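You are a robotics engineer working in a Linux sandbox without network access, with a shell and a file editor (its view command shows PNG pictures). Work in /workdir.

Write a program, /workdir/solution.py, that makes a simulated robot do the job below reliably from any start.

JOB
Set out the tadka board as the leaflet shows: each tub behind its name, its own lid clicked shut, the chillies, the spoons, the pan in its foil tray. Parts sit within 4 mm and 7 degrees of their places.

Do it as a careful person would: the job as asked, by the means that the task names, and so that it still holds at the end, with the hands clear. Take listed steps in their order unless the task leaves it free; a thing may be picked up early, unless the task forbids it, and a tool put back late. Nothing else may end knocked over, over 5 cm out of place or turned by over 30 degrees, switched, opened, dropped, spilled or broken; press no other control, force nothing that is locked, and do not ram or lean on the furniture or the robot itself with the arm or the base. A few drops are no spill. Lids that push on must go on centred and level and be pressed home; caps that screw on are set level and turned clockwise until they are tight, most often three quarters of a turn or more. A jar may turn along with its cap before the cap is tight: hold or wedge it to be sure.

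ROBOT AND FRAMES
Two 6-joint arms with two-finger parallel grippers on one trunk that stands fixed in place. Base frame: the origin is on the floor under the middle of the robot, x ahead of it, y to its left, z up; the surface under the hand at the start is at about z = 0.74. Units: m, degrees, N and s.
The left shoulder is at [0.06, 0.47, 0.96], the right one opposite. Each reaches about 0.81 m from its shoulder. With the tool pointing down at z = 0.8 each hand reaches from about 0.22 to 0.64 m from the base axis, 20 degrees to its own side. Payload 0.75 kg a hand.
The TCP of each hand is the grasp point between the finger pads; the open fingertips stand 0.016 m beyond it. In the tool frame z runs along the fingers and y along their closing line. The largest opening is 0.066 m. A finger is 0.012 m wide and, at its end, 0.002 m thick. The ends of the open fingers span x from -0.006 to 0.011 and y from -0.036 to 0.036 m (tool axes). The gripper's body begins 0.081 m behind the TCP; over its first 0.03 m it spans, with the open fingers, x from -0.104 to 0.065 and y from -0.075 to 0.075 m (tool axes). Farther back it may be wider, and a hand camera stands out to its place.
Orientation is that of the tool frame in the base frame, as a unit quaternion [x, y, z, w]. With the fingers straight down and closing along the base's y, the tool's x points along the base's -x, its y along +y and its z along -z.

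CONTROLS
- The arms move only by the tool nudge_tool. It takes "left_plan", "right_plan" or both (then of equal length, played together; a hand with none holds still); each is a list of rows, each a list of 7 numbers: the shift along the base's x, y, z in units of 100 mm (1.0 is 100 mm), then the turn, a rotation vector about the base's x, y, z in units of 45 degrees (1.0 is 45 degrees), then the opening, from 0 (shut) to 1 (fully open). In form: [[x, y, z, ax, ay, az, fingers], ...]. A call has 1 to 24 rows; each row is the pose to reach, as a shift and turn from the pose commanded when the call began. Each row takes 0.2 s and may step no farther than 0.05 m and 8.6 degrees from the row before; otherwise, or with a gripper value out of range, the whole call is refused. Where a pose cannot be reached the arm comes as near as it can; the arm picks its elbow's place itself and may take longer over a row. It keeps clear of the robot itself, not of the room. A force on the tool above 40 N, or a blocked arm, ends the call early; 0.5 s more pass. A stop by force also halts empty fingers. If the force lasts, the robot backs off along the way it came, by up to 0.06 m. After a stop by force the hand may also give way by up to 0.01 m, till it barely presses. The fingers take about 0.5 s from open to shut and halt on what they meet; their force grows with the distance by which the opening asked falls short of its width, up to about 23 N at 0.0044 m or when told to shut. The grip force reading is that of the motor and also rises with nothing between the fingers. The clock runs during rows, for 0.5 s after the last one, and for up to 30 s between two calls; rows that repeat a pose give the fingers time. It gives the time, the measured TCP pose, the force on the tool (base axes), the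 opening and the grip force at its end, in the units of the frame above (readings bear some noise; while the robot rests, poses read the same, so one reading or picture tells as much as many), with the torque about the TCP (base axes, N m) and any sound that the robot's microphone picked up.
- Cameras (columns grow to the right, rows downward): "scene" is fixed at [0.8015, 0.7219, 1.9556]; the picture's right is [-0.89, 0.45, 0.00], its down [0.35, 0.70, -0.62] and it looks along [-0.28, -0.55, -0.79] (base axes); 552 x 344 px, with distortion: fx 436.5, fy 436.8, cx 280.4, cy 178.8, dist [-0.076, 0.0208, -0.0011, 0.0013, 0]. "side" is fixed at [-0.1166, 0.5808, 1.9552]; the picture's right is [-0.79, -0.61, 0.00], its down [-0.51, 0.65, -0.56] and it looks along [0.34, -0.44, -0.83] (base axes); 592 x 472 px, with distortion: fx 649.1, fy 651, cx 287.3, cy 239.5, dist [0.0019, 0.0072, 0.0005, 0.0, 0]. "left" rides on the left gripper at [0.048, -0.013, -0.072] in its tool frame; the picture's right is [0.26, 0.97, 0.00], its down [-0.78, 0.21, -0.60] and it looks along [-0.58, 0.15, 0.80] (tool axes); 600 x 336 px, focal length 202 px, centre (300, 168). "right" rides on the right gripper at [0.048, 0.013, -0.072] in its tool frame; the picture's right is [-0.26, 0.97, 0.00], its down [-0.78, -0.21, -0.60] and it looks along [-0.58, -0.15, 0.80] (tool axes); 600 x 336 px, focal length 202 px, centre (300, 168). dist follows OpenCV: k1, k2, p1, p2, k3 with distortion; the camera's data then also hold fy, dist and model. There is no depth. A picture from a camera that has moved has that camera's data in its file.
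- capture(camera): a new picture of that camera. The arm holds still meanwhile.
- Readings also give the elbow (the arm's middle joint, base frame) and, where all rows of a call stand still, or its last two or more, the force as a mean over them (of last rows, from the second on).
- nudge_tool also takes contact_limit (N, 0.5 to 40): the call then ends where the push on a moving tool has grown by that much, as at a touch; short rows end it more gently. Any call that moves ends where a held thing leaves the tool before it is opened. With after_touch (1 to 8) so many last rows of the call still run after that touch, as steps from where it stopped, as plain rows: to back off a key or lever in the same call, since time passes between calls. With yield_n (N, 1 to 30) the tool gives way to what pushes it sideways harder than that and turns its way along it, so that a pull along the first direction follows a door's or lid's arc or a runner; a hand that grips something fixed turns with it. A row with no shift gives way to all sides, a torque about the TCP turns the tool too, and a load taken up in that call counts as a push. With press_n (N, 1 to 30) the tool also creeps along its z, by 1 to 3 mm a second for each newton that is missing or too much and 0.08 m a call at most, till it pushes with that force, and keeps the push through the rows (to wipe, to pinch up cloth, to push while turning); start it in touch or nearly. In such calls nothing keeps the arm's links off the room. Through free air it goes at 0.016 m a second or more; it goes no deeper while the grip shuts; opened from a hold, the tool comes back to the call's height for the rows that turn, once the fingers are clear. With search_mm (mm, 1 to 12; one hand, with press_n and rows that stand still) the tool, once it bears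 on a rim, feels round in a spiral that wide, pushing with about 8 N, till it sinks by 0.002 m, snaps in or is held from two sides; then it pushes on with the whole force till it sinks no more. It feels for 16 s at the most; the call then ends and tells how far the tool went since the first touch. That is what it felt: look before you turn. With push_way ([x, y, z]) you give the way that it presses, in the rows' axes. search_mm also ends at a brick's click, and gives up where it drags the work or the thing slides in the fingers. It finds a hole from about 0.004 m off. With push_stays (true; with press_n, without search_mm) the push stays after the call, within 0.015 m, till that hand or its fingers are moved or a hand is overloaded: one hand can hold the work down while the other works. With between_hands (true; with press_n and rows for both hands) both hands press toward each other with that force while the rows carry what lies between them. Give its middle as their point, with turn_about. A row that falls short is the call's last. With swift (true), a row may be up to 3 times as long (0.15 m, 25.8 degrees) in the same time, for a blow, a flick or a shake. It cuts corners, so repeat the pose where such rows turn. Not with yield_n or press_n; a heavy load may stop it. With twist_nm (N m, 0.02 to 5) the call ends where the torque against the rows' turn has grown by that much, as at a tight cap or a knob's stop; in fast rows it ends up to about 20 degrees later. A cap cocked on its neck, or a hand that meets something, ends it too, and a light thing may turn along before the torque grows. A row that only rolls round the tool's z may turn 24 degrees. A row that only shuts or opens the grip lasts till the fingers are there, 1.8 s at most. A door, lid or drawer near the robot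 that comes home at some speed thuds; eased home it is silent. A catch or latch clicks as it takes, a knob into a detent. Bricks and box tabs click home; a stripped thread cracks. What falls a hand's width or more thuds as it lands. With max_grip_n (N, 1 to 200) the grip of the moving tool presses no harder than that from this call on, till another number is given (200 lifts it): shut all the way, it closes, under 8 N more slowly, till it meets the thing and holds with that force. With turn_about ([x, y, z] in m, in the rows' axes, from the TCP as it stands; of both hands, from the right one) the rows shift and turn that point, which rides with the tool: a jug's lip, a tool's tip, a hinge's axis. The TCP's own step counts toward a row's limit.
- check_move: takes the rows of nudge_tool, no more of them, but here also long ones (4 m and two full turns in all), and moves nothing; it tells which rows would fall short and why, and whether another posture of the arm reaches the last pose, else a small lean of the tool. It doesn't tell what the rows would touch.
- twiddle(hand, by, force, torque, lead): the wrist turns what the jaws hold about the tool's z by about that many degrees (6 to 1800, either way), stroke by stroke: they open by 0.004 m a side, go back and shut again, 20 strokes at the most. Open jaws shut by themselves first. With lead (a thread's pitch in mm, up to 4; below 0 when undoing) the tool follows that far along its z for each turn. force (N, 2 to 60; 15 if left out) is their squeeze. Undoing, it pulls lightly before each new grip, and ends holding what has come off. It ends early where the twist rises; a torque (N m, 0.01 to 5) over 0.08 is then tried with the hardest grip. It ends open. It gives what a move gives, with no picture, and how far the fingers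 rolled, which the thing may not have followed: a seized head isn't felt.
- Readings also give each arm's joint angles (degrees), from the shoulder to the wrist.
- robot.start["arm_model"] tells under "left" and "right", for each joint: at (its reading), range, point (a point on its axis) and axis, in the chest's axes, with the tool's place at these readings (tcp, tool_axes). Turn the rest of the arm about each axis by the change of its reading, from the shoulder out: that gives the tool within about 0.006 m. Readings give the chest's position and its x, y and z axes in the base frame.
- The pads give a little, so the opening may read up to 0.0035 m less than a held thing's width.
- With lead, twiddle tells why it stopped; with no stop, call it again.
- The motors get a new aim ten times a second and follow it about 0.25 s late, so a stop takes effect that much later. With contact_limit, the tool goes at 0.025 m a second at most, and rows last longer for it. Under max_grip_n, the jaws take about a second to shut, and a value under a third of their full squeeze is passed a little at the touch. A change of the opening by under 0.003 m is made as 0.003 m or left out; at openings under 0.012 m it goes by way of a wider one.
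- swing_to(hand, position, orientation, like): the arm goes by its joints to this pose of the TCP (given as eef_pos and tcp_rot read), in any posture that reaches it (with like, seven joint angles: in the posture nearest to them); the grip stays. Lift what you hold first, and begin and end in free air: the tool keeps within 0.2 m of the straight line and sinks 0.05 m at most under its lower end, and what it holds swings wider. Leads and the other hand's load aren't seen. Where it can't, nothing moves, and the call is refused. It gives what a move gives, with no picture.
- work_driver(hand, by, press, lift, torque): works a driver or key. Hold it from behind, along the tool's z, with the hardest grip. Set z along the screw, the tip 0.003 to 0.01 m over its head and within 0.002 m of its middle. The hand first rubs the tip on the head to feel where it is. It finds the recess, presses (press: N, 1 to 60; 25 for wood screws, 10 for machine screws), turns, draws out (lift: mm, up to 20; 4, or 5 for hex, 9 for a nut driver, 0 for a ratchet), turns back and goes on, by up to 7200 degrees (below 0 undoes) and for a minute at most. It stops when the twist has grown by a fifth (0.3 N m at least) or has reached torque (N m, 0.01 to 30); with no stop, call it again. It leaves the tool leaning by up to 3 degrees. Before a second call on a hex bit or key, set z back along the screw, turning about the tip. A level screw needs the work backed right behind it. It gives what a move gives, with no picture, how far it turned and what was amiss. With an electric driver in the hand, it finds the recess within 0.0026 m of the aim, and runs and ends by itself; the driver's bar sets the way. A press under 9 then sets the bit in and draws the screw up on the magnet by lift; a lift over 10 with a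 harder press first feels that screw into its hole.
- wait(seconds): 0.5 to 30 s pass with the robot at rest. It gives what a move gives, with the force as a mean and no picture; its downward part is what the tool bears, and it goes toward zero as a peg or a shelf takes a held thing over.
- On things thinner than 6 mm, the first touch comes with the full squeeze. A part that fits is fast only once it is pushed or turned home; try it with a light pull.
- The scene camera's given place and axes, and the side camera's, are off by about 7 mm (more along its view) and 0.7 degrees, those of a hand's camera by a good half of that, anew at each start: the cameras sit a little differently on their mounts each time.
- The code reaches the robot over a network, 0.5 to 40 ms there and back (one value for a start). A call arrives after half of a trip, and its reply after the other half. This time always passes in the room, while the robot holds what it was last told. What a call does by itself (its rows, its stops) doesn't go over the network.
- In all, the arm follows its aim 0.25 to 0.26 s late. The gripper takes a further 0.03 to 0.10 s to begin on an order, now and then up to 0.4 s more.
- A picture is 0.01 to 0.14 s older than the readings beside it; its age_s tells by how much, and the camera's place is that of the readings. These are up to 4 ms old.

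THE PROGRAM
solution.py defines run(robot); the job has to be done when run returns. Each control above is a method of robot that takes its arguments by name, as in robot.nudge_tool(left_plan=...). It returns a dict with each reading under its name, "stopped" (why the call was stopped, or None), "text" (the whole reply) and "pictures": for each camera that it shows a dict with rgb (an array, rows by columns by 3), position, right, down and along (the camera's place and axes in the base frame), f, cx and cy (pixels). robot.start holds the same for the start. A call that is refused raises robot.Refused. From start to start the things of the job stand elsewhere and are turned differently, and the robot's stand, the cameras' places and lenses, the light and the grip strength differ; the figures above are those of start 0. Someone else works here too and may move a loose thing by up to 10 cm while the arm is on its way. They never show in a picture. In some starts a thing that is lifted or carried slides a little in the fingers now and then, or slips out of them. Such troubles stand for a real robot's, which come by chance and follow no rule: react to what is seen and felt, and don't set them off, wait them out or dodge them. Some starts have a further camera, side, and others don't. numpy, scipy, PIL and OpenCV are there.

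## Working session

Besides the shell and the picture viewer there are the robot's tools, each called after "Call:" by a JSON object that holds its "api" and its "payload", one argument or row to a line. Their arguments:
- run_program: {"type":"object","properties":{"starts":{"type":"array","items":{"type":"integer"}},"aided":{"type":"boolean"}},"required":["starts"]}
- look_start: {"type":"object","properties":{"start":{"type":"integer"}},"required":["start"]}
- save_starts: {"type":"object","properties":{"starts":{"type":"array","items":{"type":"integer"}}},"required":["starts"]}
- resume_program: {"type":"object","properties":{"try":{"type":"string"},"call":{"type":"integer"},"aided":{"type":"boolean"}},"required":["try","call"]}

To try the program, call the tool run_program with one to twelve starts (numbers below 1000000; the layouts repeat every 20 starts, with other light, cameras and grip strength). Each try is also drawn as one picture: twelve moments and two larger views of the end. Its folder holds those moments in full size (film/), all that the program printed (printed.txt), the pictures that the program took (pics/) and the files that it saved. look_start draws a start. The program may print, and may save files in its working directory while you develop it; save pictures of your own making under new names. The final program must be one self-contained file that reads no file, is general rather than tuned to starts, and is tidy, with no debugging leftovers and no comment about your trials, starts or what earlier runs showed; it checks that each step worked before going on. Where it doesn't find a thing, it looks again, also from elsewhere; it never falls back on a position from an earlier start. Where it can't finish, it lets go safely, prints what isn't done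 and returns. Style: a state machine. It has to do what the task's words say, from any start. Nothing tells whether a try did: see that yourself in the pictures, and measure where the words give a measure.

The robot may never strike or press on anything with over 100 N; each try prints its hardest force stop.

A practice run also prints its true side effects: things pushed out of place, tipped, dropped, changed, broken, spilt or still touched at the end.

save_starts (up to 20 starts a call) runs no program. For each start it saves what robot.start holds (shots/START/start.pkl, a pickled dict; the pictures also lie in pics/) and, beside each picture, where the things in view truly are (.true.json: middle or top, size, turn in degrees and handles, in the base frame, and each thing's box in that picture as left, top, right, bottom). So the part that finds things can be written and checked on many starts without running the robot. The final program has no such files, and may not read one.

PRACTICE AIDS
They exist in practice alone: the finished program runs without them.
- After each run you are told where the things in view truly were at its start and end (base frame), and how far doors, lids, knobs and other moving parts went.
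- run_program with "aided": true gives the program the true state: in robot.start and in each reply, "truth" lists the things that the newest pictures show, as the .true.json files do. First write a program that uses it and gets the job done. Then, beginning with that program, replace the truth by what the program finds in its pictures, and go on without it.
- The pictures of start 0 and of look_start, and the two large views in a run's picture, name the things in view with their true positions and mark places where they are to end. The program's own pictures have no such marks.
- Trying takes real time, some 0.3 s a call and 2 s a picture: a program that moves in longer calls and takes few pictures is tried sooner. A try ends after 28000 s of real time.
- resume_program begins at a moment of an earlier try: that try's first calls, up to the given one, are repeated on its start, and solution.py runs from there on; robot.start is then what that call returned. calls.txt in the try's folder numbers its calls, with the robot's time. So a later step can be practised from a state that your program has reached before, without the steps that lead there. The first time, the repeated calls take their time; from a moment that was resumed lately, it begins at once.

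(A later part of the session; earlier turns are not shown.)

```bash
cd /workdir; tail -8 runs/068_start41/log.txt | cut -c1-200; cd dev; python3 - <<'EOF'
from util import *
j=snap('066',-1); a=j.arms[0]; print(a.tool[:3,3],a.q/DEG,slack(a.q)/DEG, a.width)
for h in (0,.01,.02,.04,.06,.1): print(h,slack(a.joints(raised(a.tool,h)))/DEG)
EOF
grep -n "^def slack" -B3 -A10 ../src/10_geometry.py
```

```text
  File "solution.py", line 1965, in park
    self.travel(arm, target)
    ~~~~~~~~~~~^^^^^^^^^^^^^
  File "solution.py", line 1958, in travel
    raise Setback("there is no clear way")
<run_path>.Setback: there is no clear way

real 0s
[0.41 0.01 0.88] [-50.12  63.13  20.9   -6.7  102.08  -5.5 ] 0.9002752976639724 0.0201
0 0.9002752976639724
0.01 -6.153608269780173
0.02 -9.495287328396378
0.04 -11.309088138177332
0.06 -13.372671504238596
0.1 -18.2491859052021
181-                     np.arctan2(along[..., 1], -along[..., 0])], -1)
182-
183-
184:def slack(joints):
185-    """How far the joints are from their stops, from the stretched arm and from the straight wrist."""
186-    return np.minimum((joints - JOINT_RANGE[0]) * SLACK_WEIGHTS[0], (JOINT_RANGE[1] - joints) * SLACK_WEIGHTS[1]).min(-1)
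```

```bash
cd /workdir/dev; sed -n 150,183p ../src/10_geometry.py; python3 - <<'EOF'
from util import *
j=snap('066',-1); a=j.arms[0]; T=mirrored('left',*PARKED)
print(j.way(a,T) is None)
st=steps_along('left',[a.tool,T],.03); print(slack(a.joints(st))/DEG)
m=between('left',a.tool,T,.5); o=unit((m[:3,3]-shoulder('left'))*(1,1,0))
st=steps_along('left',[a.tool,a.tool,shifted(m,-.1*o),T,T],.03); print(slack(a.joints(st))/DEG)
print(slack(a.joints(a.tool))/DEG, room_at(np.array(st),*gripper_points(.066),j.scene.supports()+j.scene.obstacles())/MM)
EOF
```

```text
def forward(hand, q):
    """The tool's pose and its Jacobian (turn, then shift) at the joint angles q."""
    waist = rot_z(q[0])
    upper = waist @ rot_y(q[1])
    fore = upper @ rot_y(q[2])
    rolled = fore @ rot_z(q[3])
    tool = rolled @ rot_y(q[4]) @ rot_z(q[5])
    root = shoulder(hand)
    elbow = root + upper @ UPPER_ARM
    wrist = elbow + fore[:, 2] * FOREARM
    tcp = wrist + tool[:, 2] * WRIST_TO_TCP
    axes = np.array([waist[:, 2], waist[:, 1], waist[:, 1], fore[:, 2], rolled[:, 1], tool[:, 2]])
    levers = tcp - np.array([root, root, elbow, wrist, wrist, wrist])
    return pose(tcp, tool), np.vstack([axes.T, np.cross(axes, levers).T])


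def joints_for(hand, tools):
    """The elbow-up joint angles for tool poses; out of reach the elbow angle falls below its bend."""
    x, y, z = np.moveaxis(tools[..., :3, 3] - tools[..., :3, 2] * WRIST_TO_TCP - shoulder(hand), -1, 0)
    cosine = (x * x + y * y + z * z - UPPER_LENGTH ** 2 - FOREARM ** 2) / (2 * UPPER_LENGTH * FOREARM)
    bend = np.arccos(np.clip(cosine, -1, 1))
    upper = np.arctan2(np.hypot(x, y), z) - np.arctan2(FOREARM * np.sin(bend), UPPER_LENGTH + FOREARM * np.cos(bend))
    waist = np.arctan2(y, x)
    c, s, down, out = (value[..., None] for value in (np.cos(waist), np.sin(waist),
                                                      np.cos(upper + bend), np.sin(upper + bend)))
    radial = c * tools[..., 0, :3] + s * tools[..., 1, :3]
    sideways = c * tools[..., 1, :3] - s * tools[..., 0, :3]
    under, along = down * radial - out * tools[..., 2, :3], out * radial + down * tools[..., 2, :3]
    return np.stack([waist, upper - UPPER_BEND, bend + UPPER_BEND - np.maximum(0, cosine - 1),
                     np.arctan2(sideways[..., 2], under[..., 2]), np.arccos(np.clip(along[..., 2], -1, 1)),
                     np.arctan2(along[..., 1], -along[..., 0])], -1)


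False
[16.22 32.09 43.09 51.88 59.27 65.63 71.16 70.98 71.29 72.07 73.31 74.94 76.92 79.16 76.84 74.33]
[ 0.9  16.69 33.13 44.69 54.1  62.19 68.92 67.4  66.41 65.93 65.96 66.5  66.97 67.98 70.1  72.35 74.66 77.01 79.36 76.63 74.33 74.33]
0.9002752976639724 [ 66.98  72.95  80.28  89.3   98.4  109.14 121.33 130.54 142.28 146.47 144.26 143.16 143.03 149.53 162.61 175.09 185.49 196.16 207.07 218.18 223.81 223.81]
```

```bash
cd /workdir/dev; python3 - <<'EOF'
from ed import sub
sub('30_','''    def limber_up(self):
        """Comes away by small steps from a joint's stop or from the stretched pose."""
        tool, steps = self.tool, np.vstack([np.eye(6), -np.eye(6)[:5]]) * np.repeat([2 * DEG, 6 * MM], 3)
        for _ in range(8):
            if slack(self.joints(tool)) < LEAST_SLACK:
                tool = max((twisted(tool, step, tool[:3, 3]) for step in steps), key=lambda to: slack(self.joints(to)))
        if slack(self.q) < LEAST_SLACK:
            self.send([self.servo.aim_for(self.joints(tool), np.zeros(6))])
''','''    def within_reach(self, tool):
        """The pose, or one close by and no lower that is clear of the joints' stops and of the stretched arm."""
        steps = np.vstack([np.eye(6), -np.eye(6)[:5]]) * np.repeat([2 * DEG, 6 * MM], 3)
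        for _ in range(10):
            if slack(self.joints(tool)) < LEAST_SLACK:
                tool = max((twisted(tool, step, tool[:3, 3]) for step in steps), key=lambda to: slack(self.joints(to)))
        return tool

    def limber_up(self):
        if slack(self.q) < LEAST_SLACK / 2:
            self.send([self.servo.aim_for(self.joints(self.within_reach(self.tool)), np.zeros(6))])
''')
sub('60_','''    def travel(self, arm, target):
        way =''','''    def travel(self, arm, target):
        arm.limber_up()
        way =''')
sub('60_','''        arm.move(backed(arm.tool, 0.015), backed(arm.tool, STANDOFF), stride=0.02)
''','''        arm.move(*(arm.within_reach(backed(arm.tool, length)) for length in (0.015, STANDOFF)), stride=0.02)
''')
EOF
grep -n "^LEAST_SLACK" ../src/*.py; cd ..; python3 dev/build.py dev/trace.py exp/res_066.py exp/x17.py; cd dev; python3 - <<'EOF'
from util import *
j=snap('066',-3); a=j.arms[0]; print(slack(a.q)/DEG); T=mirrored('left',*PARKED)
a.q=a.joints(a.within_reach(a.tool)); print(slack(a.q)/DEG, j.way(a,T) is None)
EOF
```

```text
../src/10_geometry.py:143:LEAST_SLACK = 7 * DEG
-5.81371794294803
12.907198061728584 False
```

Call:
{"api": "resume_program", "payload": {
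  "try": "066_start41",
  "call": 281,
  "aided": true
}}

```text
start 41: the program ran to its end; ended at 541 s after 79 calls; force stops 1, the hardest at 40 N; side effects: td drip broken; tadka board is still touched; td drip is still touched; picture: runs/069_start41/film.png
truly, at the start (base frame, m): tadka board middle [0.483, 0.03, 0.771], turned -87.0 degrees; ghee tub middle [0.607, -0.195, 0.773], turned -90.0 degrees; hing tub middle [0.527, -0.195, 0.773], turned -90.0 degrees; cumin tub middle [0.607, -0.355, 0.773], turned -90.0 degrees; mustard tub middle [0.527, -0.275, 0.773], turned -90.0 degrees; garlic tub middle [0.539, -0.364, 0.773], turned 158.0 degrees; turmeric tub middle [0.596, -0.288, 0.773], turned 118.0 degrees; large ghee spoon middle [0.609, 0.313, 0.818], turned -92.0 degrees; medium cumin spoon middle [0.61, 0.417, 0.811], turned -92.0 degrees; small hing spoon middle [0.606, 0.366, 0.806], turned -92.0 degrees; foil drip tray middle [0.505, 0.426, 0.762], turned -92.0 degrees; black tadka pan middle [0.377, 0.386, 0.77], turned -84.0 degrees; whole chilli middle [0.433, 0.294, 0.755], turned -101.0 degrees; whole chilli middle [0.485, 0.291, 0.755], turned -92.0 degrees; whole chilli middle [0.538, 0.289, 0.755], turned -83.0 degrees; yellow lid middle [0.367, -0.275, 0.755], turned 90.0 degrees
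truly, at the end (base frame, m): tadka board middle [0.406, 0.006, 0.771], turned -90.0 degrees; ghee tub middle [0.607, -0.195, 0.773], turned -90.0 degrees; hing tub middle [0.527, -0.195, 0.773], turned -90.0 degrees; cumin tub middle [0.419, -0.031, 0.776], turned -94.0 degrees; mustard tub middle [0.527, -0.275, 0.773], turned -90.0 degrees; garlic tub middle [0.539, -0.364, 0.773], turned 157.0 degrees; turmeric tub middle [0.613, -0.263, 0.773], turned 119.0 degrees; large ghee spoon middle [0.609, 0.313, 0.818], turned -92.0 degrees; medium cumin spoon middle [0.61, 0.417, 0.811], turned -92.0 degrees; small hing spoon middle [0.605, 0.366, 0.806], turned -92.0 degrees; foil drip tray middle [0.343, 0.079, 0.767], turned 102.0 degrees; black tadka pan middle [0.377, 0.386, 0.77], turned -84.0 degrees; whole chilli middle [0.458, 0.038, 0.774], turned 0.0 degrees; whole chilli middle [0.485, 0.291, 0.755], turned -92.0 degrees; whole chilli middle [0.538, 0.289, 0.755], turned -83.0 degrees; yellow lid middle [0.367, -0.275, 0.755], turned 90.0 degrees
```

```bash
cd /workdir; cd dev; ./lg.sh 069 | grep -v -E "refit|GRASP|head|lower" | cut -c1-220
```

```text
  RUB 1.5 7/6y12 (66 22) 7/7y13 (59 25) 6/5y13 (59 23) 6/5y13 (59 21) 6/5y13 (59 18) 7/6y13
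  RUB 2.0 7/6y13 (67 25) 7/6y13 (58 24) 6/6y13 (58 22) 6/5y13 (58 19) 6/4y13 (57 18) 7/6y13
  PRESS 7/6y12 7/6y11 (41 16) 6/5y12 (40 15) 6/5y12 (39 15) 7/6y12
  RUB 2.5 7/6y12 (67 24) 6/6y13 (58 24) 5/5y13 (57 21) 5/4y13 (56 18) 4/4y13 (56 16) 5/4y13
  UNSEAT 10/10y12 10/10y12 8/7y12
  RUB 1.5 8/7y12 (65 24) 7/7y12 (59 24) 7/6y13 (59 23) 6/4y13 (59 18) 6/5y13 (59 16) 7/6y12
  RUB 2.0 7/6y13 (65 24) 6/5y13 (58 23) 5/5y13 (57 21) 5/4y13 (57 18) 5/4y13 (57 16) 5/5y13
  PRESS 6/6y12 6/6y11 (40 15) 6/5y11 (39 15) 6/5y12 (39 15) 7/6y12
  RUB 2.5 45/37y11 (80 32) 6/7y18 (71 16) 6/6y18 (65 16) 6/6y17 (63 16) 5/6y15 (62 16) 5/6y15
  EVENT right sed its limit at 40 N (the readings are from after the stop) None
)
    ~~~~~~~~~^^^^^^
  File "solution.py", line 1321, in send
    self.check_reply()
    ~~~~~~~~~~~~~~~~^^
  File "solution.py", line 1327, in check_reply
<run_path>.Setback: stopped in row 10 (right hand): the force on the tool passed its limit at 40 N (the readings are from after the stop); the commanded pose is now the measured one

real 115s
```

```bash
cd /workdir
cd dev; python3 - <<'EOF'
from util import *
for run in ('062','065','069','060','058','041','036'):
    L=pickle.load(open(glob.glob(f'/workdir/runs/{run}*/log.pkl')[0],'rb'))
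    T=[truth_of(r,'foil') for n,k,r in L]; T=[t for t in T if t]
    if not T: print(run,'none'); continue
    print(run,T[0],'\n   ',T[-1], 'maxgrip',max(max(r.get('left_grip_force',0),r.get('right_grip_force',0)) for n,k,r in L[2:]))
EOF
cat fo12.py
```

```text
062 {'name': 'foil drip tray', 'centre': [0.505, 0.426, 0.762], 'size': [0.122, 0.122, 0.027], 'yaw': -92.0, 'tilt': 0, 'foot_top_z': [0.749, 0.776]} 
    {'name': 'foil drip tray', 'centre': [0.341, 0.081, 0.766], 'size': [0.122, 0.122, 0.027], 'yaw': 102.0, 'tilt': 0, 'foot_top_z': [0.752, 0.779]} maxgrip 24.2
065 {'name': 'foil drip tray', 'centre': [0.505, 0.426, 0.762], 'size': [0.122, 0.122, 0.027], 'yaw': -92.0, 'tilt': 0, 'foot_top_z': [0.749, 0.776]} 
    {'name': 'foil drip tray', 'centre': [0.348, 0.074, 0.766], 'size': [0.122, 0.122, 0.027], 'yaw': 101.0, 'tilt': 1, 'foot_top_z': [0.751, 0.78]} maxgrip 5.1
069 {'name': 'foil drip tray', 'centre': [0.347, 0.074, 0.772], 'size': [0.122, 0.122, 0.027], 'yaw': 102.0, 'tilt': 6, 'foot_top_z': [0.75, 0.794]} 
    {'name': 'foil drip tray', 'centre': [0.343, 0.079, 0.767], 'size': [0.122, 0.122, 0.027], 'yaw': 102.0, 'tilt': 2, 'foot_top_z': [0.75, 0.784]} maxgrip 3.7
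060 {'name': 'foil drip tray', 'centre': [0.505, 0.426, 0.762], 'size': [0.122, 0.122, 0.027], 'yaw': -92.0, 'tilt': 0, 'foot_top_z': [0.749, 0.776]} 
    {'name': 'foil drip tray', 'centre': [0.347, 0.074, 0.765], 'size': [0.122, 0.122, 0.027], 'yaw': -123.0, 'tilt': 0, 'foot_top_z': [0.752, 0.779]} maxgrip 3.7
058 {'name': 'foil drip tray', 'centre': [0.505, 0.426, 0.762], 'size': [0.122, 0.122, 0.027], 'yaw': -92.0, 'tilt': 0, 'foot_top_z': [0.749, 0.776]} 
    {'name': 'foil drip tray', 'centre': [0.351, 0.077, 0.765], 'size': [0.122, 0.122, 0.027], 'yaw': -87.0, 'tilt': 0, 'foot_top_z': [0.752, 0.779]} maxgrip 5.3
041 {'name': 'foil drip tray', 'centre': [0.346, 0.075, 0.765], 'size': [0.122, 0.122, 0.027], 'yaw': -151.0, 'tilt': 0, 'foot_top_z': [0.752, 0.779]} 
    {'name': 'foil drip tray', 'centre': [0.368, 0.055, 0.77], 'size': [0.122, 0.122, 0.027], 'yaw': -147.0, 'tilt': 8, 'foot_top_z': [0.746, 0.793]} maxgrip 7.6
036 {'name': 'foil drip tray', 'centre': [0.505, 0.426, 0.762], 'size': [0.122, 0.122, 0.027], 'yaw': -92.0, 'tilt': 0, 'foot_top_z': [0.749, 0.776]} 
    {'name': 'foil drip tray', 'centre': [0.35, 0.063, 0.766], 'size': [0.122, 0.122, 0.027], 'yaw': 29.0, 'tilt': 0, 'foot_top_z': [0.752, 0.779]} maxgrip 30.4
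from util import *
import re,sys
run=os.path.basename(glob.glob(f'../runs/{sys.argv[1]}*')[0]); R,L,F=rec(run); ims=[]
G=[k for k,(n,a,r) in enumerate(L) if n=='nudge_tool' and 'max_grip_n' in a]
for gi,(g0,g1) in enumerate(zip([0]+G,G+[10**6])):
    V=[]
    for n,r in enumerate(R,1):
        if g0<r['call']<g1 and r['held'] is None and 'camera' in r and r['part']=='foil tray' and r['places']['foil tray'] is not None: V.append(vw(run,n))
    if not V: continue
    if len(V)>6: V=V[-6:]
    t=truth_of(L[V[-1].r['call']][2],'foil'); B=None
    for k in range(V[-1].r['call'],0,-1):
        B=B or truth_of(L[k][2],'board')
    if t['tilt']>1: print(gi,'tilted');continue
    P=pose(np.array(t['centre'])-[0,0,.0135]); 
    if B and gi: P=V[-1].r['board']@inverse(board_truth([B]))@P; P[:3,:3]=np.eye(3)
    def items(x):
        T=pose(P[:3,3]+x[:3]*MM,from_rotvec(np.r_[x[3:5]*DEG,0]))
        o=Outline(PALE).arc((0,0,27.6*MM),60.2*MM,120); a=np.arctan2(o.points[:,1],o.points[:,0])
        o.points[:,:2]*=((x[5]+x[6]*np.cos(2*a)+x[7]*np.sin(2*a))/60.2)[:,None]
        return [(v,o.placed(T),None) for v in V]
    best=None
    for R0 in (54,56,58,60.5):
        x,sd=refine_shape(items,[0,0,0,0,0,R0,0,0],[2,2,1.5,1,1,2,2,2],reaches=(4,3,2,1.5),quiet=True)
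        sc=np.mean(np.concatenate([(abs(find_edges(v,o,1.5)[0])<.8)[v.shows(v.project(o.points))] for v,o,_ in items(x)]))
        if best is None or sc>best[0]: best=(sc,x)
    sc,x=best
    r=L[g0][2] if g0 else None; h='left' if g0 and 'left_plan' in L[g0][1] else 'right'
    T=tool_at(snap(run,0).calibration,h,L[g0][2]) if g0 else np.eye(4); tg=truth_of(L[g0][2],'foil')
    ax=yaw_of(pose(rotation=T[:3,:3]@rot_z(math.pi/2)))/DEG-(tg['yaw'] if tg else 0)
    print(gi,len(V),f"R {x[5]:.1f} e {math.hypot(x[6],x[7]):.1f} minor {(math.atan2(x[7],x[6])/2/DEG+90-t['yaw'])%180:.0f} dz {x[2]:.1f} sc {sc:.2f} gripaxis {ax%180:.0f}")
```

View /workdir/start0/pics/000_side.png

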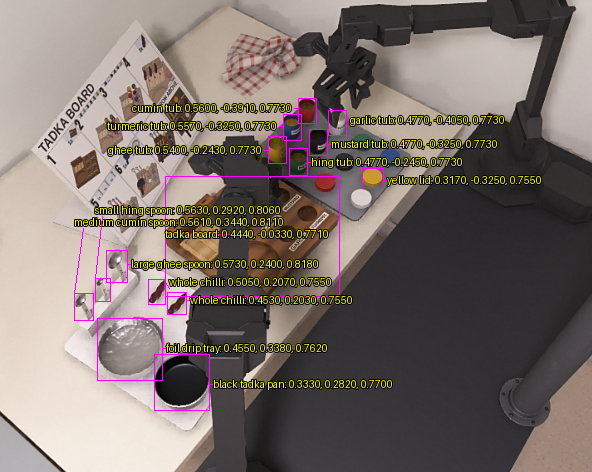

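```bash
cd /workdir/dev; python3 - <<'EOF'
from ed import sub
sub('26_','raised(foil.goal, 1 * MM) @','raised(foil.goal, 4.5 * MM) @')
s=open('../exp/x14.py').read()
head=s[:s.index('Foil.THIN')]
tail=s[s.index('Job.inspect=Job.find'):]
mid='''
def _pt(s): t=_T(s,'pan'); return 'pan %d/%d'%(round(t['centre'][2]*1000-778),t['tilt'])
_lw=Job.lower
def _lower(s,nudge):
    h=_lw(s,nudge); return 0.
Job.lower=_lower
def _check(s):
    L=s.transfer.arm; L.set_opening(FULL_OPENING); s.look(L); _log('  PLACED',_ft(s),_pt(s))
    G=s.scene.board.place@s.scene.foil.goal
    top=apply(G,(bearings(45*DEG)*25+UP*19)*MM); outward=math.atan2(*(top-shoulder(L.hand))[1::-1])
    tool=pose(top,tool_rotation(outward,10*DEG))@pose(-FINGER_EDGES[1])
    L.opening=20*MM; s.travel(L,raised(tool,.06)); L.settle(raised(tool,6*MM),1*MM,2*MM); L.move(raised(tool,-5*MM),stride=.004,free=False)
    def z(): return '(%.0f)'%((L.tool[2,3]-tool[2,3])/MM+19)
    _log('  touch',z(),_ft(s),_pt(s)); contact=L.tool
    for f in (5,9,13,17,21,25):
        L.push_down(contact,f); o=[z(),_ft(s),_pt(s),L.reply[L.hand+'_contact_force']]
        L.move(raised(contact,6*MM),stride=.006,free=False); _log('  F',f,*o,'->',_ft(s),_pt(s))
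        if _in(s): break
        L.move(raised(contact,-1*MM),stride=.004,free=False)
    L.move(raised(tool,.08),stride=.02,free=False); s.robot.wait(seconds=10); L.opening=FULL_OPENING; s.look(L); _log('  END',_ft(s),_pt(s))
    return State.END
Job.check=_check
Job.open_parts=lambda s: [s.scene.pan] if s.tries[State.RECOVER]<5 and s.tries[s.scene.pan,State.PLAN]<5 else []
'''
open('../exp/x18.py','w').write(head+mid+tail)
EOF
cd ..; python3 dev/build.py dev/trace.py exp/res_066.py exp/x18.py && python3 -m py_compile solution.py && echo ok
```

```text
ok
```

Call:
{"api": "resume_program", "payload": {
  "try": "066_start41",
  "call": 281,
  "aided": true
}}

```text
start 41: the program ran to its end; ended at 560 s after 62 calls; force stops 0; side effects: none; picture: runs/070_start41/film.png
truly, at the start (base frame, m): tadka board middle [0.483, 0.03, 0.771], turned -87.0 degrees; ghee tub middle [0.607, -0.195, 0.773], turned -90.0 degrees; hing tub middle [0.527, -0.195, 0.773], turned -90.0 degrees; cumin tub middle [0.607, -0.355, 0.773], turned -90.0 degrees; mustard tub middle [0.527, -0.275, 0.773], turned -90.0 degrees; garlic tub middle [0.539, -0.364, 0.773], turned 158.0 degrees; turmeric tub middle [0.596, -0.288, 0.773], turned 118.0 degrees; large ghee spoon middle [0.609, 0.313, 0.818], turned -92.0 degrees; medium cumin spoon middle [0.61, 0.417, 0.811], turned -92.0 degrees; small hing spoon middle [0.606, 0.366, 0.806], turned -92.0 degrees; foil drip tray middle [0.505, 0.426, 0.762], turned -92.0 degrees; black tadka pan middle [0.377, 0.386, 0.77], turned -84.0 degrees; whole chilli middle [0.433, 0.294, 0.755], turned -101.0 degrees; whole chilli middle [0.485, 0.291, 0.755], turned -92.0 degrees; whole chilli middle [0.538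, 0.289, 0.755], turned -83.0 degrees; yellow lid middle [0.367, -0.275, 0.755], turned 90.0 degrees
truly, at the end (base frame, m): tadka board middle [0.408, 0.003, 0.771], turned -90.0 degrees; ghee tub middle [0.607, -0.195, 0.773], turned -90.0 degrees; hing tub middle [0.527, -0.195, 0.773], turned -90.0 degrees; cumin tub middle [0.422, -0.034, 0.776], turned -94.0 degrees; mustard tub middle [0.527, -0.275, 0.773], turned -90.0 degrees; garlic tub middle [0.539, -0.364, 0.773], turned 157.0 degrees; turmeric tub middle [0.613, -0.263, 0.773], turned 119.0 degrees; large ghee spoon middle [0.609, 0.313, 0.818], turned -92.0 degrees; medium cumin spoon middle [0.61, 0.417, 0.811], turned -92.0 degrees; small hing spoon middle [0.605, 0.366, 0.806], turned -92.0 degrees; foil drip tray middle [0.347, 0.074, 0.771], turned 103.0 degrees; black tadka pan middle [0.303, 0.079, 0.779], turned 177.0 degrees; whole chilli middle [0.46, 0.036, 0.774], turned 0.0 degrees; whole chilli middle [0.485, 0.291, 0.755], turned -92.0 degrees; whole chilli middle [0.538, 0.289, 0.755], turned -83.0 degrees; yellow lid middle [0.367, -0.275, 0.755], turned 90.0 degrees
```

```bash
cd /workdir; cd dev; ./lg.sh 070 | cut -c1-220
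```

```text
  left head 11->-180 lean 10 off 0mm 0d cpu 0.2
  refit pan p1 ok ... change r[ -0.    0.  104.8] s[-0.5 -0.8 -0.9] 
  left head 116->-180 lean 10 off 0mm 0d cpu 0.4
  refit pan p4 ok ... change r[  0.    0.  159.2] s[0.3 0.3 0.6] 
  left head -85->-180 lean 10 off 0mm 0d cpu 0.1
  refit pan p7 ok 0.88/323 change r[-0.   0.   0.1] s[-0.3  0.7 -0. ] 
GRASP pan #16 t494
  w 21.3 g 29.9
  held p8 0.95/61 r[0.1 0.6 0.2] s[-0.3 -0.4  1.1] w 21.3 board 0.96/99 
  held p9 0.95/61 r[0.  0.6 0.2] s[-0.3 -0.4  1. ] w 21.3 board 0.93/97 
  lower [0. 0.] -> -0.2 r[-0.1 -0.1 -0.3] s[-0.6 -0.6  1.8] [-1.5, -0.9, 2.6]
  PLACED 7/6y12 pan 1/6
  touch (17) 6/6y12 pan 1/6
  push 5 r[ 0.1 -0.1 -0.1] s[-0.2  0.2 -0.5] [-0.4, -1.8, 8.9] 
  F 5 (16) 6/5y12 pan 1/6 [-0.4, -1.8, 8.9] -> 6/5y13 pan 1/6
  push 9 r[-0.  -0.2 -0.4] s[-0.1 -0.1 -1. ] [3.2, -5.1, 14.8] 
  F 9 (16) 6/5y13 pan 1/6 [3.2, -5.1, 14.8] -> 6/5y13 pan 1/5
  push 13 r[ 0.5 -0.  -0.7] s[-1.3  0.8 -1.1] [1.6, -3.8, 15.1] 
  F 13 (16) 6/5y13 pan 1/6 [1.6, -3.8, 15.1] -> 6/5y13 pan 1/5
  push 17 r[ 0.4  0.  -0.6] s[-1.7  0.8 -1.4] [0.9, -3.6, 19.5] 
  F 17 (15) 6/5y13 pan 0/5 [0.9, -3.6, 19.5] -> 6/5y13 pan 1/5
  push 21 r[ 0.4 -0.1 -0.8] s[-1.9  0.5 -1.5] [3.3, -5.6, 22.7] 
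  F 21 (15) 6/5y13 pan 0/5 [3.3, -5.6, 22.7] -> 6/5y13 pan 1/5
  push 25 r[ 0.9 -0.1 -0.9] s[-2.   1.4 -1.7] [3.4, -6.1, 27.0] 
  F 25 (15) 6/5y13 pan 0/5 [3.4, -6.1, 27.0] -> 6/5y13 pan 1/5
  loosen 5.8
  END 6/5y13 pan 1/5
real 131s
```

```bash
cd /workdir
python3 - <<'EOF'
s=open('exp/x14.py').read()
a=s.index('def _stir'); b=s.index("Job.check=_stir")
mid='''def _stir(s):
    L=s.arms[0]; s.transfer.arm=L; foil=s.scene.foil; rng=np.random.default_rng(2)
    def G(): return s.scene.board.place@foil.goal
    def P(b,r,z,b0=None):
        return G()@pose((bearings(b*DEG)*r+UP*z)*MM,tool_rotation(((b if b0 is None else b0)+180)*DEG,-14*DEG))@pose(-FINGER_EDGES[1])
    def out(b): return s.scene.board.place[:3,:3]@bearings(b*DEG)
    def at():
        p=apply(inverse(G())@L.tool,FINGER_EDGES[1])/MM
        return '(%.1f %.0f)'%(norm(p[:2]),p[2])
    def go(*a,**k):
        with contextlib.suppress(Slip): L.move(*a,**k)
    def see():
        L.opening=FULL_OPENING; s.travel(L,backed(P(225,40,20),.05)); s.look(L); L.set_opening(0.,rows=2,max_grip_n=10)
    def poke(b,F=1.):
        z=8.3+6*(1-math.cos((b-225)*DEG))
        go(P(b,46,22),P(b,49,z+1),stride=.01,free=False); L.settle(P(b,51,z),1.5*MM,.8*MM,2)
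        go(P(b,59,z),stride=.003,free=False,push=F*out(b)); o='%d%s %s'%(b,at(),_ft(s))
        go(P(b,48,z+1),P(b,46,22),stride=.008,free=False); return o+' '+_ft(s)+' |'
    for trial in range(6):
        see(); go(P(225,40,40),stride=.015)
        for seq in ((225,150,225,170,200),(300,225,280,250))[::(1,-1)[trial%2]]:
            o=[]
            for b in seq:
                if not _in(s): o.append(poke(b))
            _log('  ',*o)
        s.calibration.loosen_board(1*MM); o=[]
        for k in range(2):
            if k and not _in(s): break
            b2=225+rng.choice([-1,1])*rng.uniform(8,22)
            go(P(225,48,24),stride=.01,free=False)
            for b in (225,b2): go(P(b,66+4*k,24,225),stride=.004,free=False,push=1.*out(b)); o.append(_ft(s))
            go(P(b2,46,24,225),stride=.012,free=False); o.append(_ft(s))
        _log('  UNSEAT',*o)
    return State.END
'''
t=open('exp/x17.py').read()
open('exp/x19.py','w').write(s[:a]+mid+s[b:]+t[t.index('def _enter'):])
EOF
python3 dev/build.py dev/trace.py exp/res_066.py exp/x19.py && python3 -m py_compile solution.py && echo ok; cd dev; python3 - <<'EOF'
from util import *
j=snap('066',-1); G=j.scene.board.place@j.scene.foil.goal
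for b in (150,170,225,280,300):
    t=G@pose((bearings(b*DEG)*50+UP*22)*MM,tool_rotation((b+180)*DEG,-14*DEG))@pose(-FINGER_EDGES[1]); print(b,slack(j.arms[0].joints(t))/DEG)
EOF
```

```text
ok
150 58.67413150281504
170 61.14598435689875
225 60.0882538657857
280 58.92752080001482
300 54.01852202766119
```

Call:
{"api": "resume_program", "payload": {
  "try": "066_start41",
  "call": 281,
  "aided": true
}}

```text
start 41: the program ran to its end; ended at 689 s after 138 calls; force stops 0; side effects: none; picture: runs/071_start41/film.png
truly, at the start (base frame, m): tadka board middle [0.483, 0.03, 0.771], turned -87.0 degrees; ghee tub middle [0.607, -0.195, 0.773], turned -90.0 degrees; hing tub middle [0.527, -0.195, 0.773], turned -90.0 degrees; cumin tub middle [0.607, -0.355, 0.773], turned -90.0 degrees; mustard tub middle [0.527, -0.275, 0.773], turned -90.0 degrees; garlic tub middle [0.539, -0.364, 0.773], turned 158.0 degrees; turmeric tub middle [0.596, -0.288, 0.773], turned 118.0 degrees; large ghee spoon middle [0.609, 0.313, 0.818], turned -92.0 degrees; medium cumin spoon middle [0.61, 0.417, 0.811], turned -92.0 degrees; small hing spoon middle [0.606, 0.366, 0.806], turned -92.0 degrees; foil drip tray middle [0.505, 0.426, 0.762], turned -92.0 degrees; black tadka pan middle [0.377, 0.386, 0.77], turned -84.0 degrees; whole chilli middle [0.433, 0.294, 0.755], turned -101.0 degrees; whole chilli middle [0.485, 0.291, 0.755], turned -92.0 degrees; whole chilli middle [0.538, 0.289, 0.755], turned -83.0 degrees; yellow lid middle [0.367, -0.275, 0.755], turned 90.0 degrees
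truly, at the end (base frame, m): tadka board middle [0.397, 0.024, 0.771], turned -90.0 degrees; ghee tub middle [0.607, -0.195, 0.773], turned -90.0 degrees; hing tub middle [0.527, -0.195, 0.773], turned -90.0 degrees; cumin tub middle [0.41, -0.013, 0.776], turned -94.0 degrees; mustard tub middle [0.527, -0.275, 0.773], turned -90.0 degrees; garlic tub middle [0.539, -0.364, 0.773], turned 157.0 degrees; turmeric tub middle [0.613, -0.263, 0.773], turned 119.0 degrees; large ghee spoon middle [0.609, 0.313, 0.818], turned -92.0 degrees; medium cumin spoon middle [0.61, 0.417, 0.811], turned -92.0 degrees; small hing spoon middle [0.605, 0.366, 0.806], turned -92.0 degrees; foil drip tray middle [0.336, 0.096, 0.767], turned 102.0 degrees; black tadka pan middle [0.377, 0.386, 0.77], turned -84.0 degrees; whole chilli middle [0.449, 0.055, 0.774], turned 0.0 degrees; whole chilli middle [0.485, 0.291, 0.755], turned -92.0 degrees; whole chilli middle [0.538, 0.289, 0.755], turned -83.0 degrees; yellow lid middle [0.367, -0.275, 0.755], turned 90.0 degrees
```

```bash
cd /workdir; cd dev; ./lg.sh 071 | cut -c1-220
```

```text
   225(57.0 8) 5/5y13 6/5y12 | 150(56.6 11) 6/6y12 6/6y12 | 225(56.9 9) 7/6y12 6/6y13 | 170(57.6 12) 6/6y13 6/6y13 | 200(57.1 11) 6/6y13 6/6y13 |
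   300(57.2 12) 6/5y13 7/6y12 | 225(57.1 10) 7/6y12 6/6y12 | 280(57.5 11) 6/5y13 6/4y13 | 250(57.7 9) 5/4y13 6/4y13 |
  UNSEAT 13/11y12 9/9y12 6/5y12
  loosen 13.2
   300(57.2 14) 7/6y12 7/6y12 | 225(57.1 9) 6/5y12 6/5y12 | 280(57.6 11) 6/5y12 6/4y12 | 250(57.4 9) 5/5y12 6/5y12 |
   225(57.9 8) 4/3y13 1/0y12 |
  UNSEAT 2/1y12 3/2y11 3/1y12
  loosen 14.3
  
  
  UNSEAT 2/1y12 0/1y11 1/1y11 1/1y11 1/1y11 1/1y11
  
  
  UNSEAT 1/1y12 1/0y11 1/0y12 2/1y12 1/2y12 2/2y12
  
  
  UNSEAT 2/2y12 2/2y12 2/2y12
   300(57.7 14) 2/2y11 2/1y11 |
  
  UNSEAT 2/2y11 2/2y11 2/1y11 2/2y11 2/2y11 2/2y12
real 246s
```

```bash
cd /workdir; wc -l src/*.py; ls exp runs | tail -60
```

```text
   186 src/10_geometry.py
   362 src/20_vision.py
    72 src/24_gripper.py
    43 src/25_board.py
   388 src/26_things.py
   368 src/30_arm.py
    98 src/40_find.py
   140 src/45_scene.py
   145 src/50_plan.py
    82 src/55_drag.py
   447 src/60_job.py
  2331 total
012_start0
013_start40
014_start40
015_start41
016_start41
017_start41
018_start41
019_start41
020_start41
021_start41
022_start41
023_start41
024_start41
025_start41
026_start41
027_start41
028_start41
029_start0
030_start41
031_start41
032_start41
033_start41
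034_start41
035_start41
036_start41
037_start41
038_start41
039_start41
040_start41
041_start41
042_start41
043_start41
044_start41
045_start41
046_start41
047_start41
048_start41
049_start41
050_start41
051_start41
052_start41
053_start41
054_start41
055_start41
056_start41
057_start41
058_start41
059_start41
060_start41
061_start41
062_start41
063_start41
064_start41
065_start41
066_start41
067_start41
068_start41
069_start41
070_start41
071_start41
```

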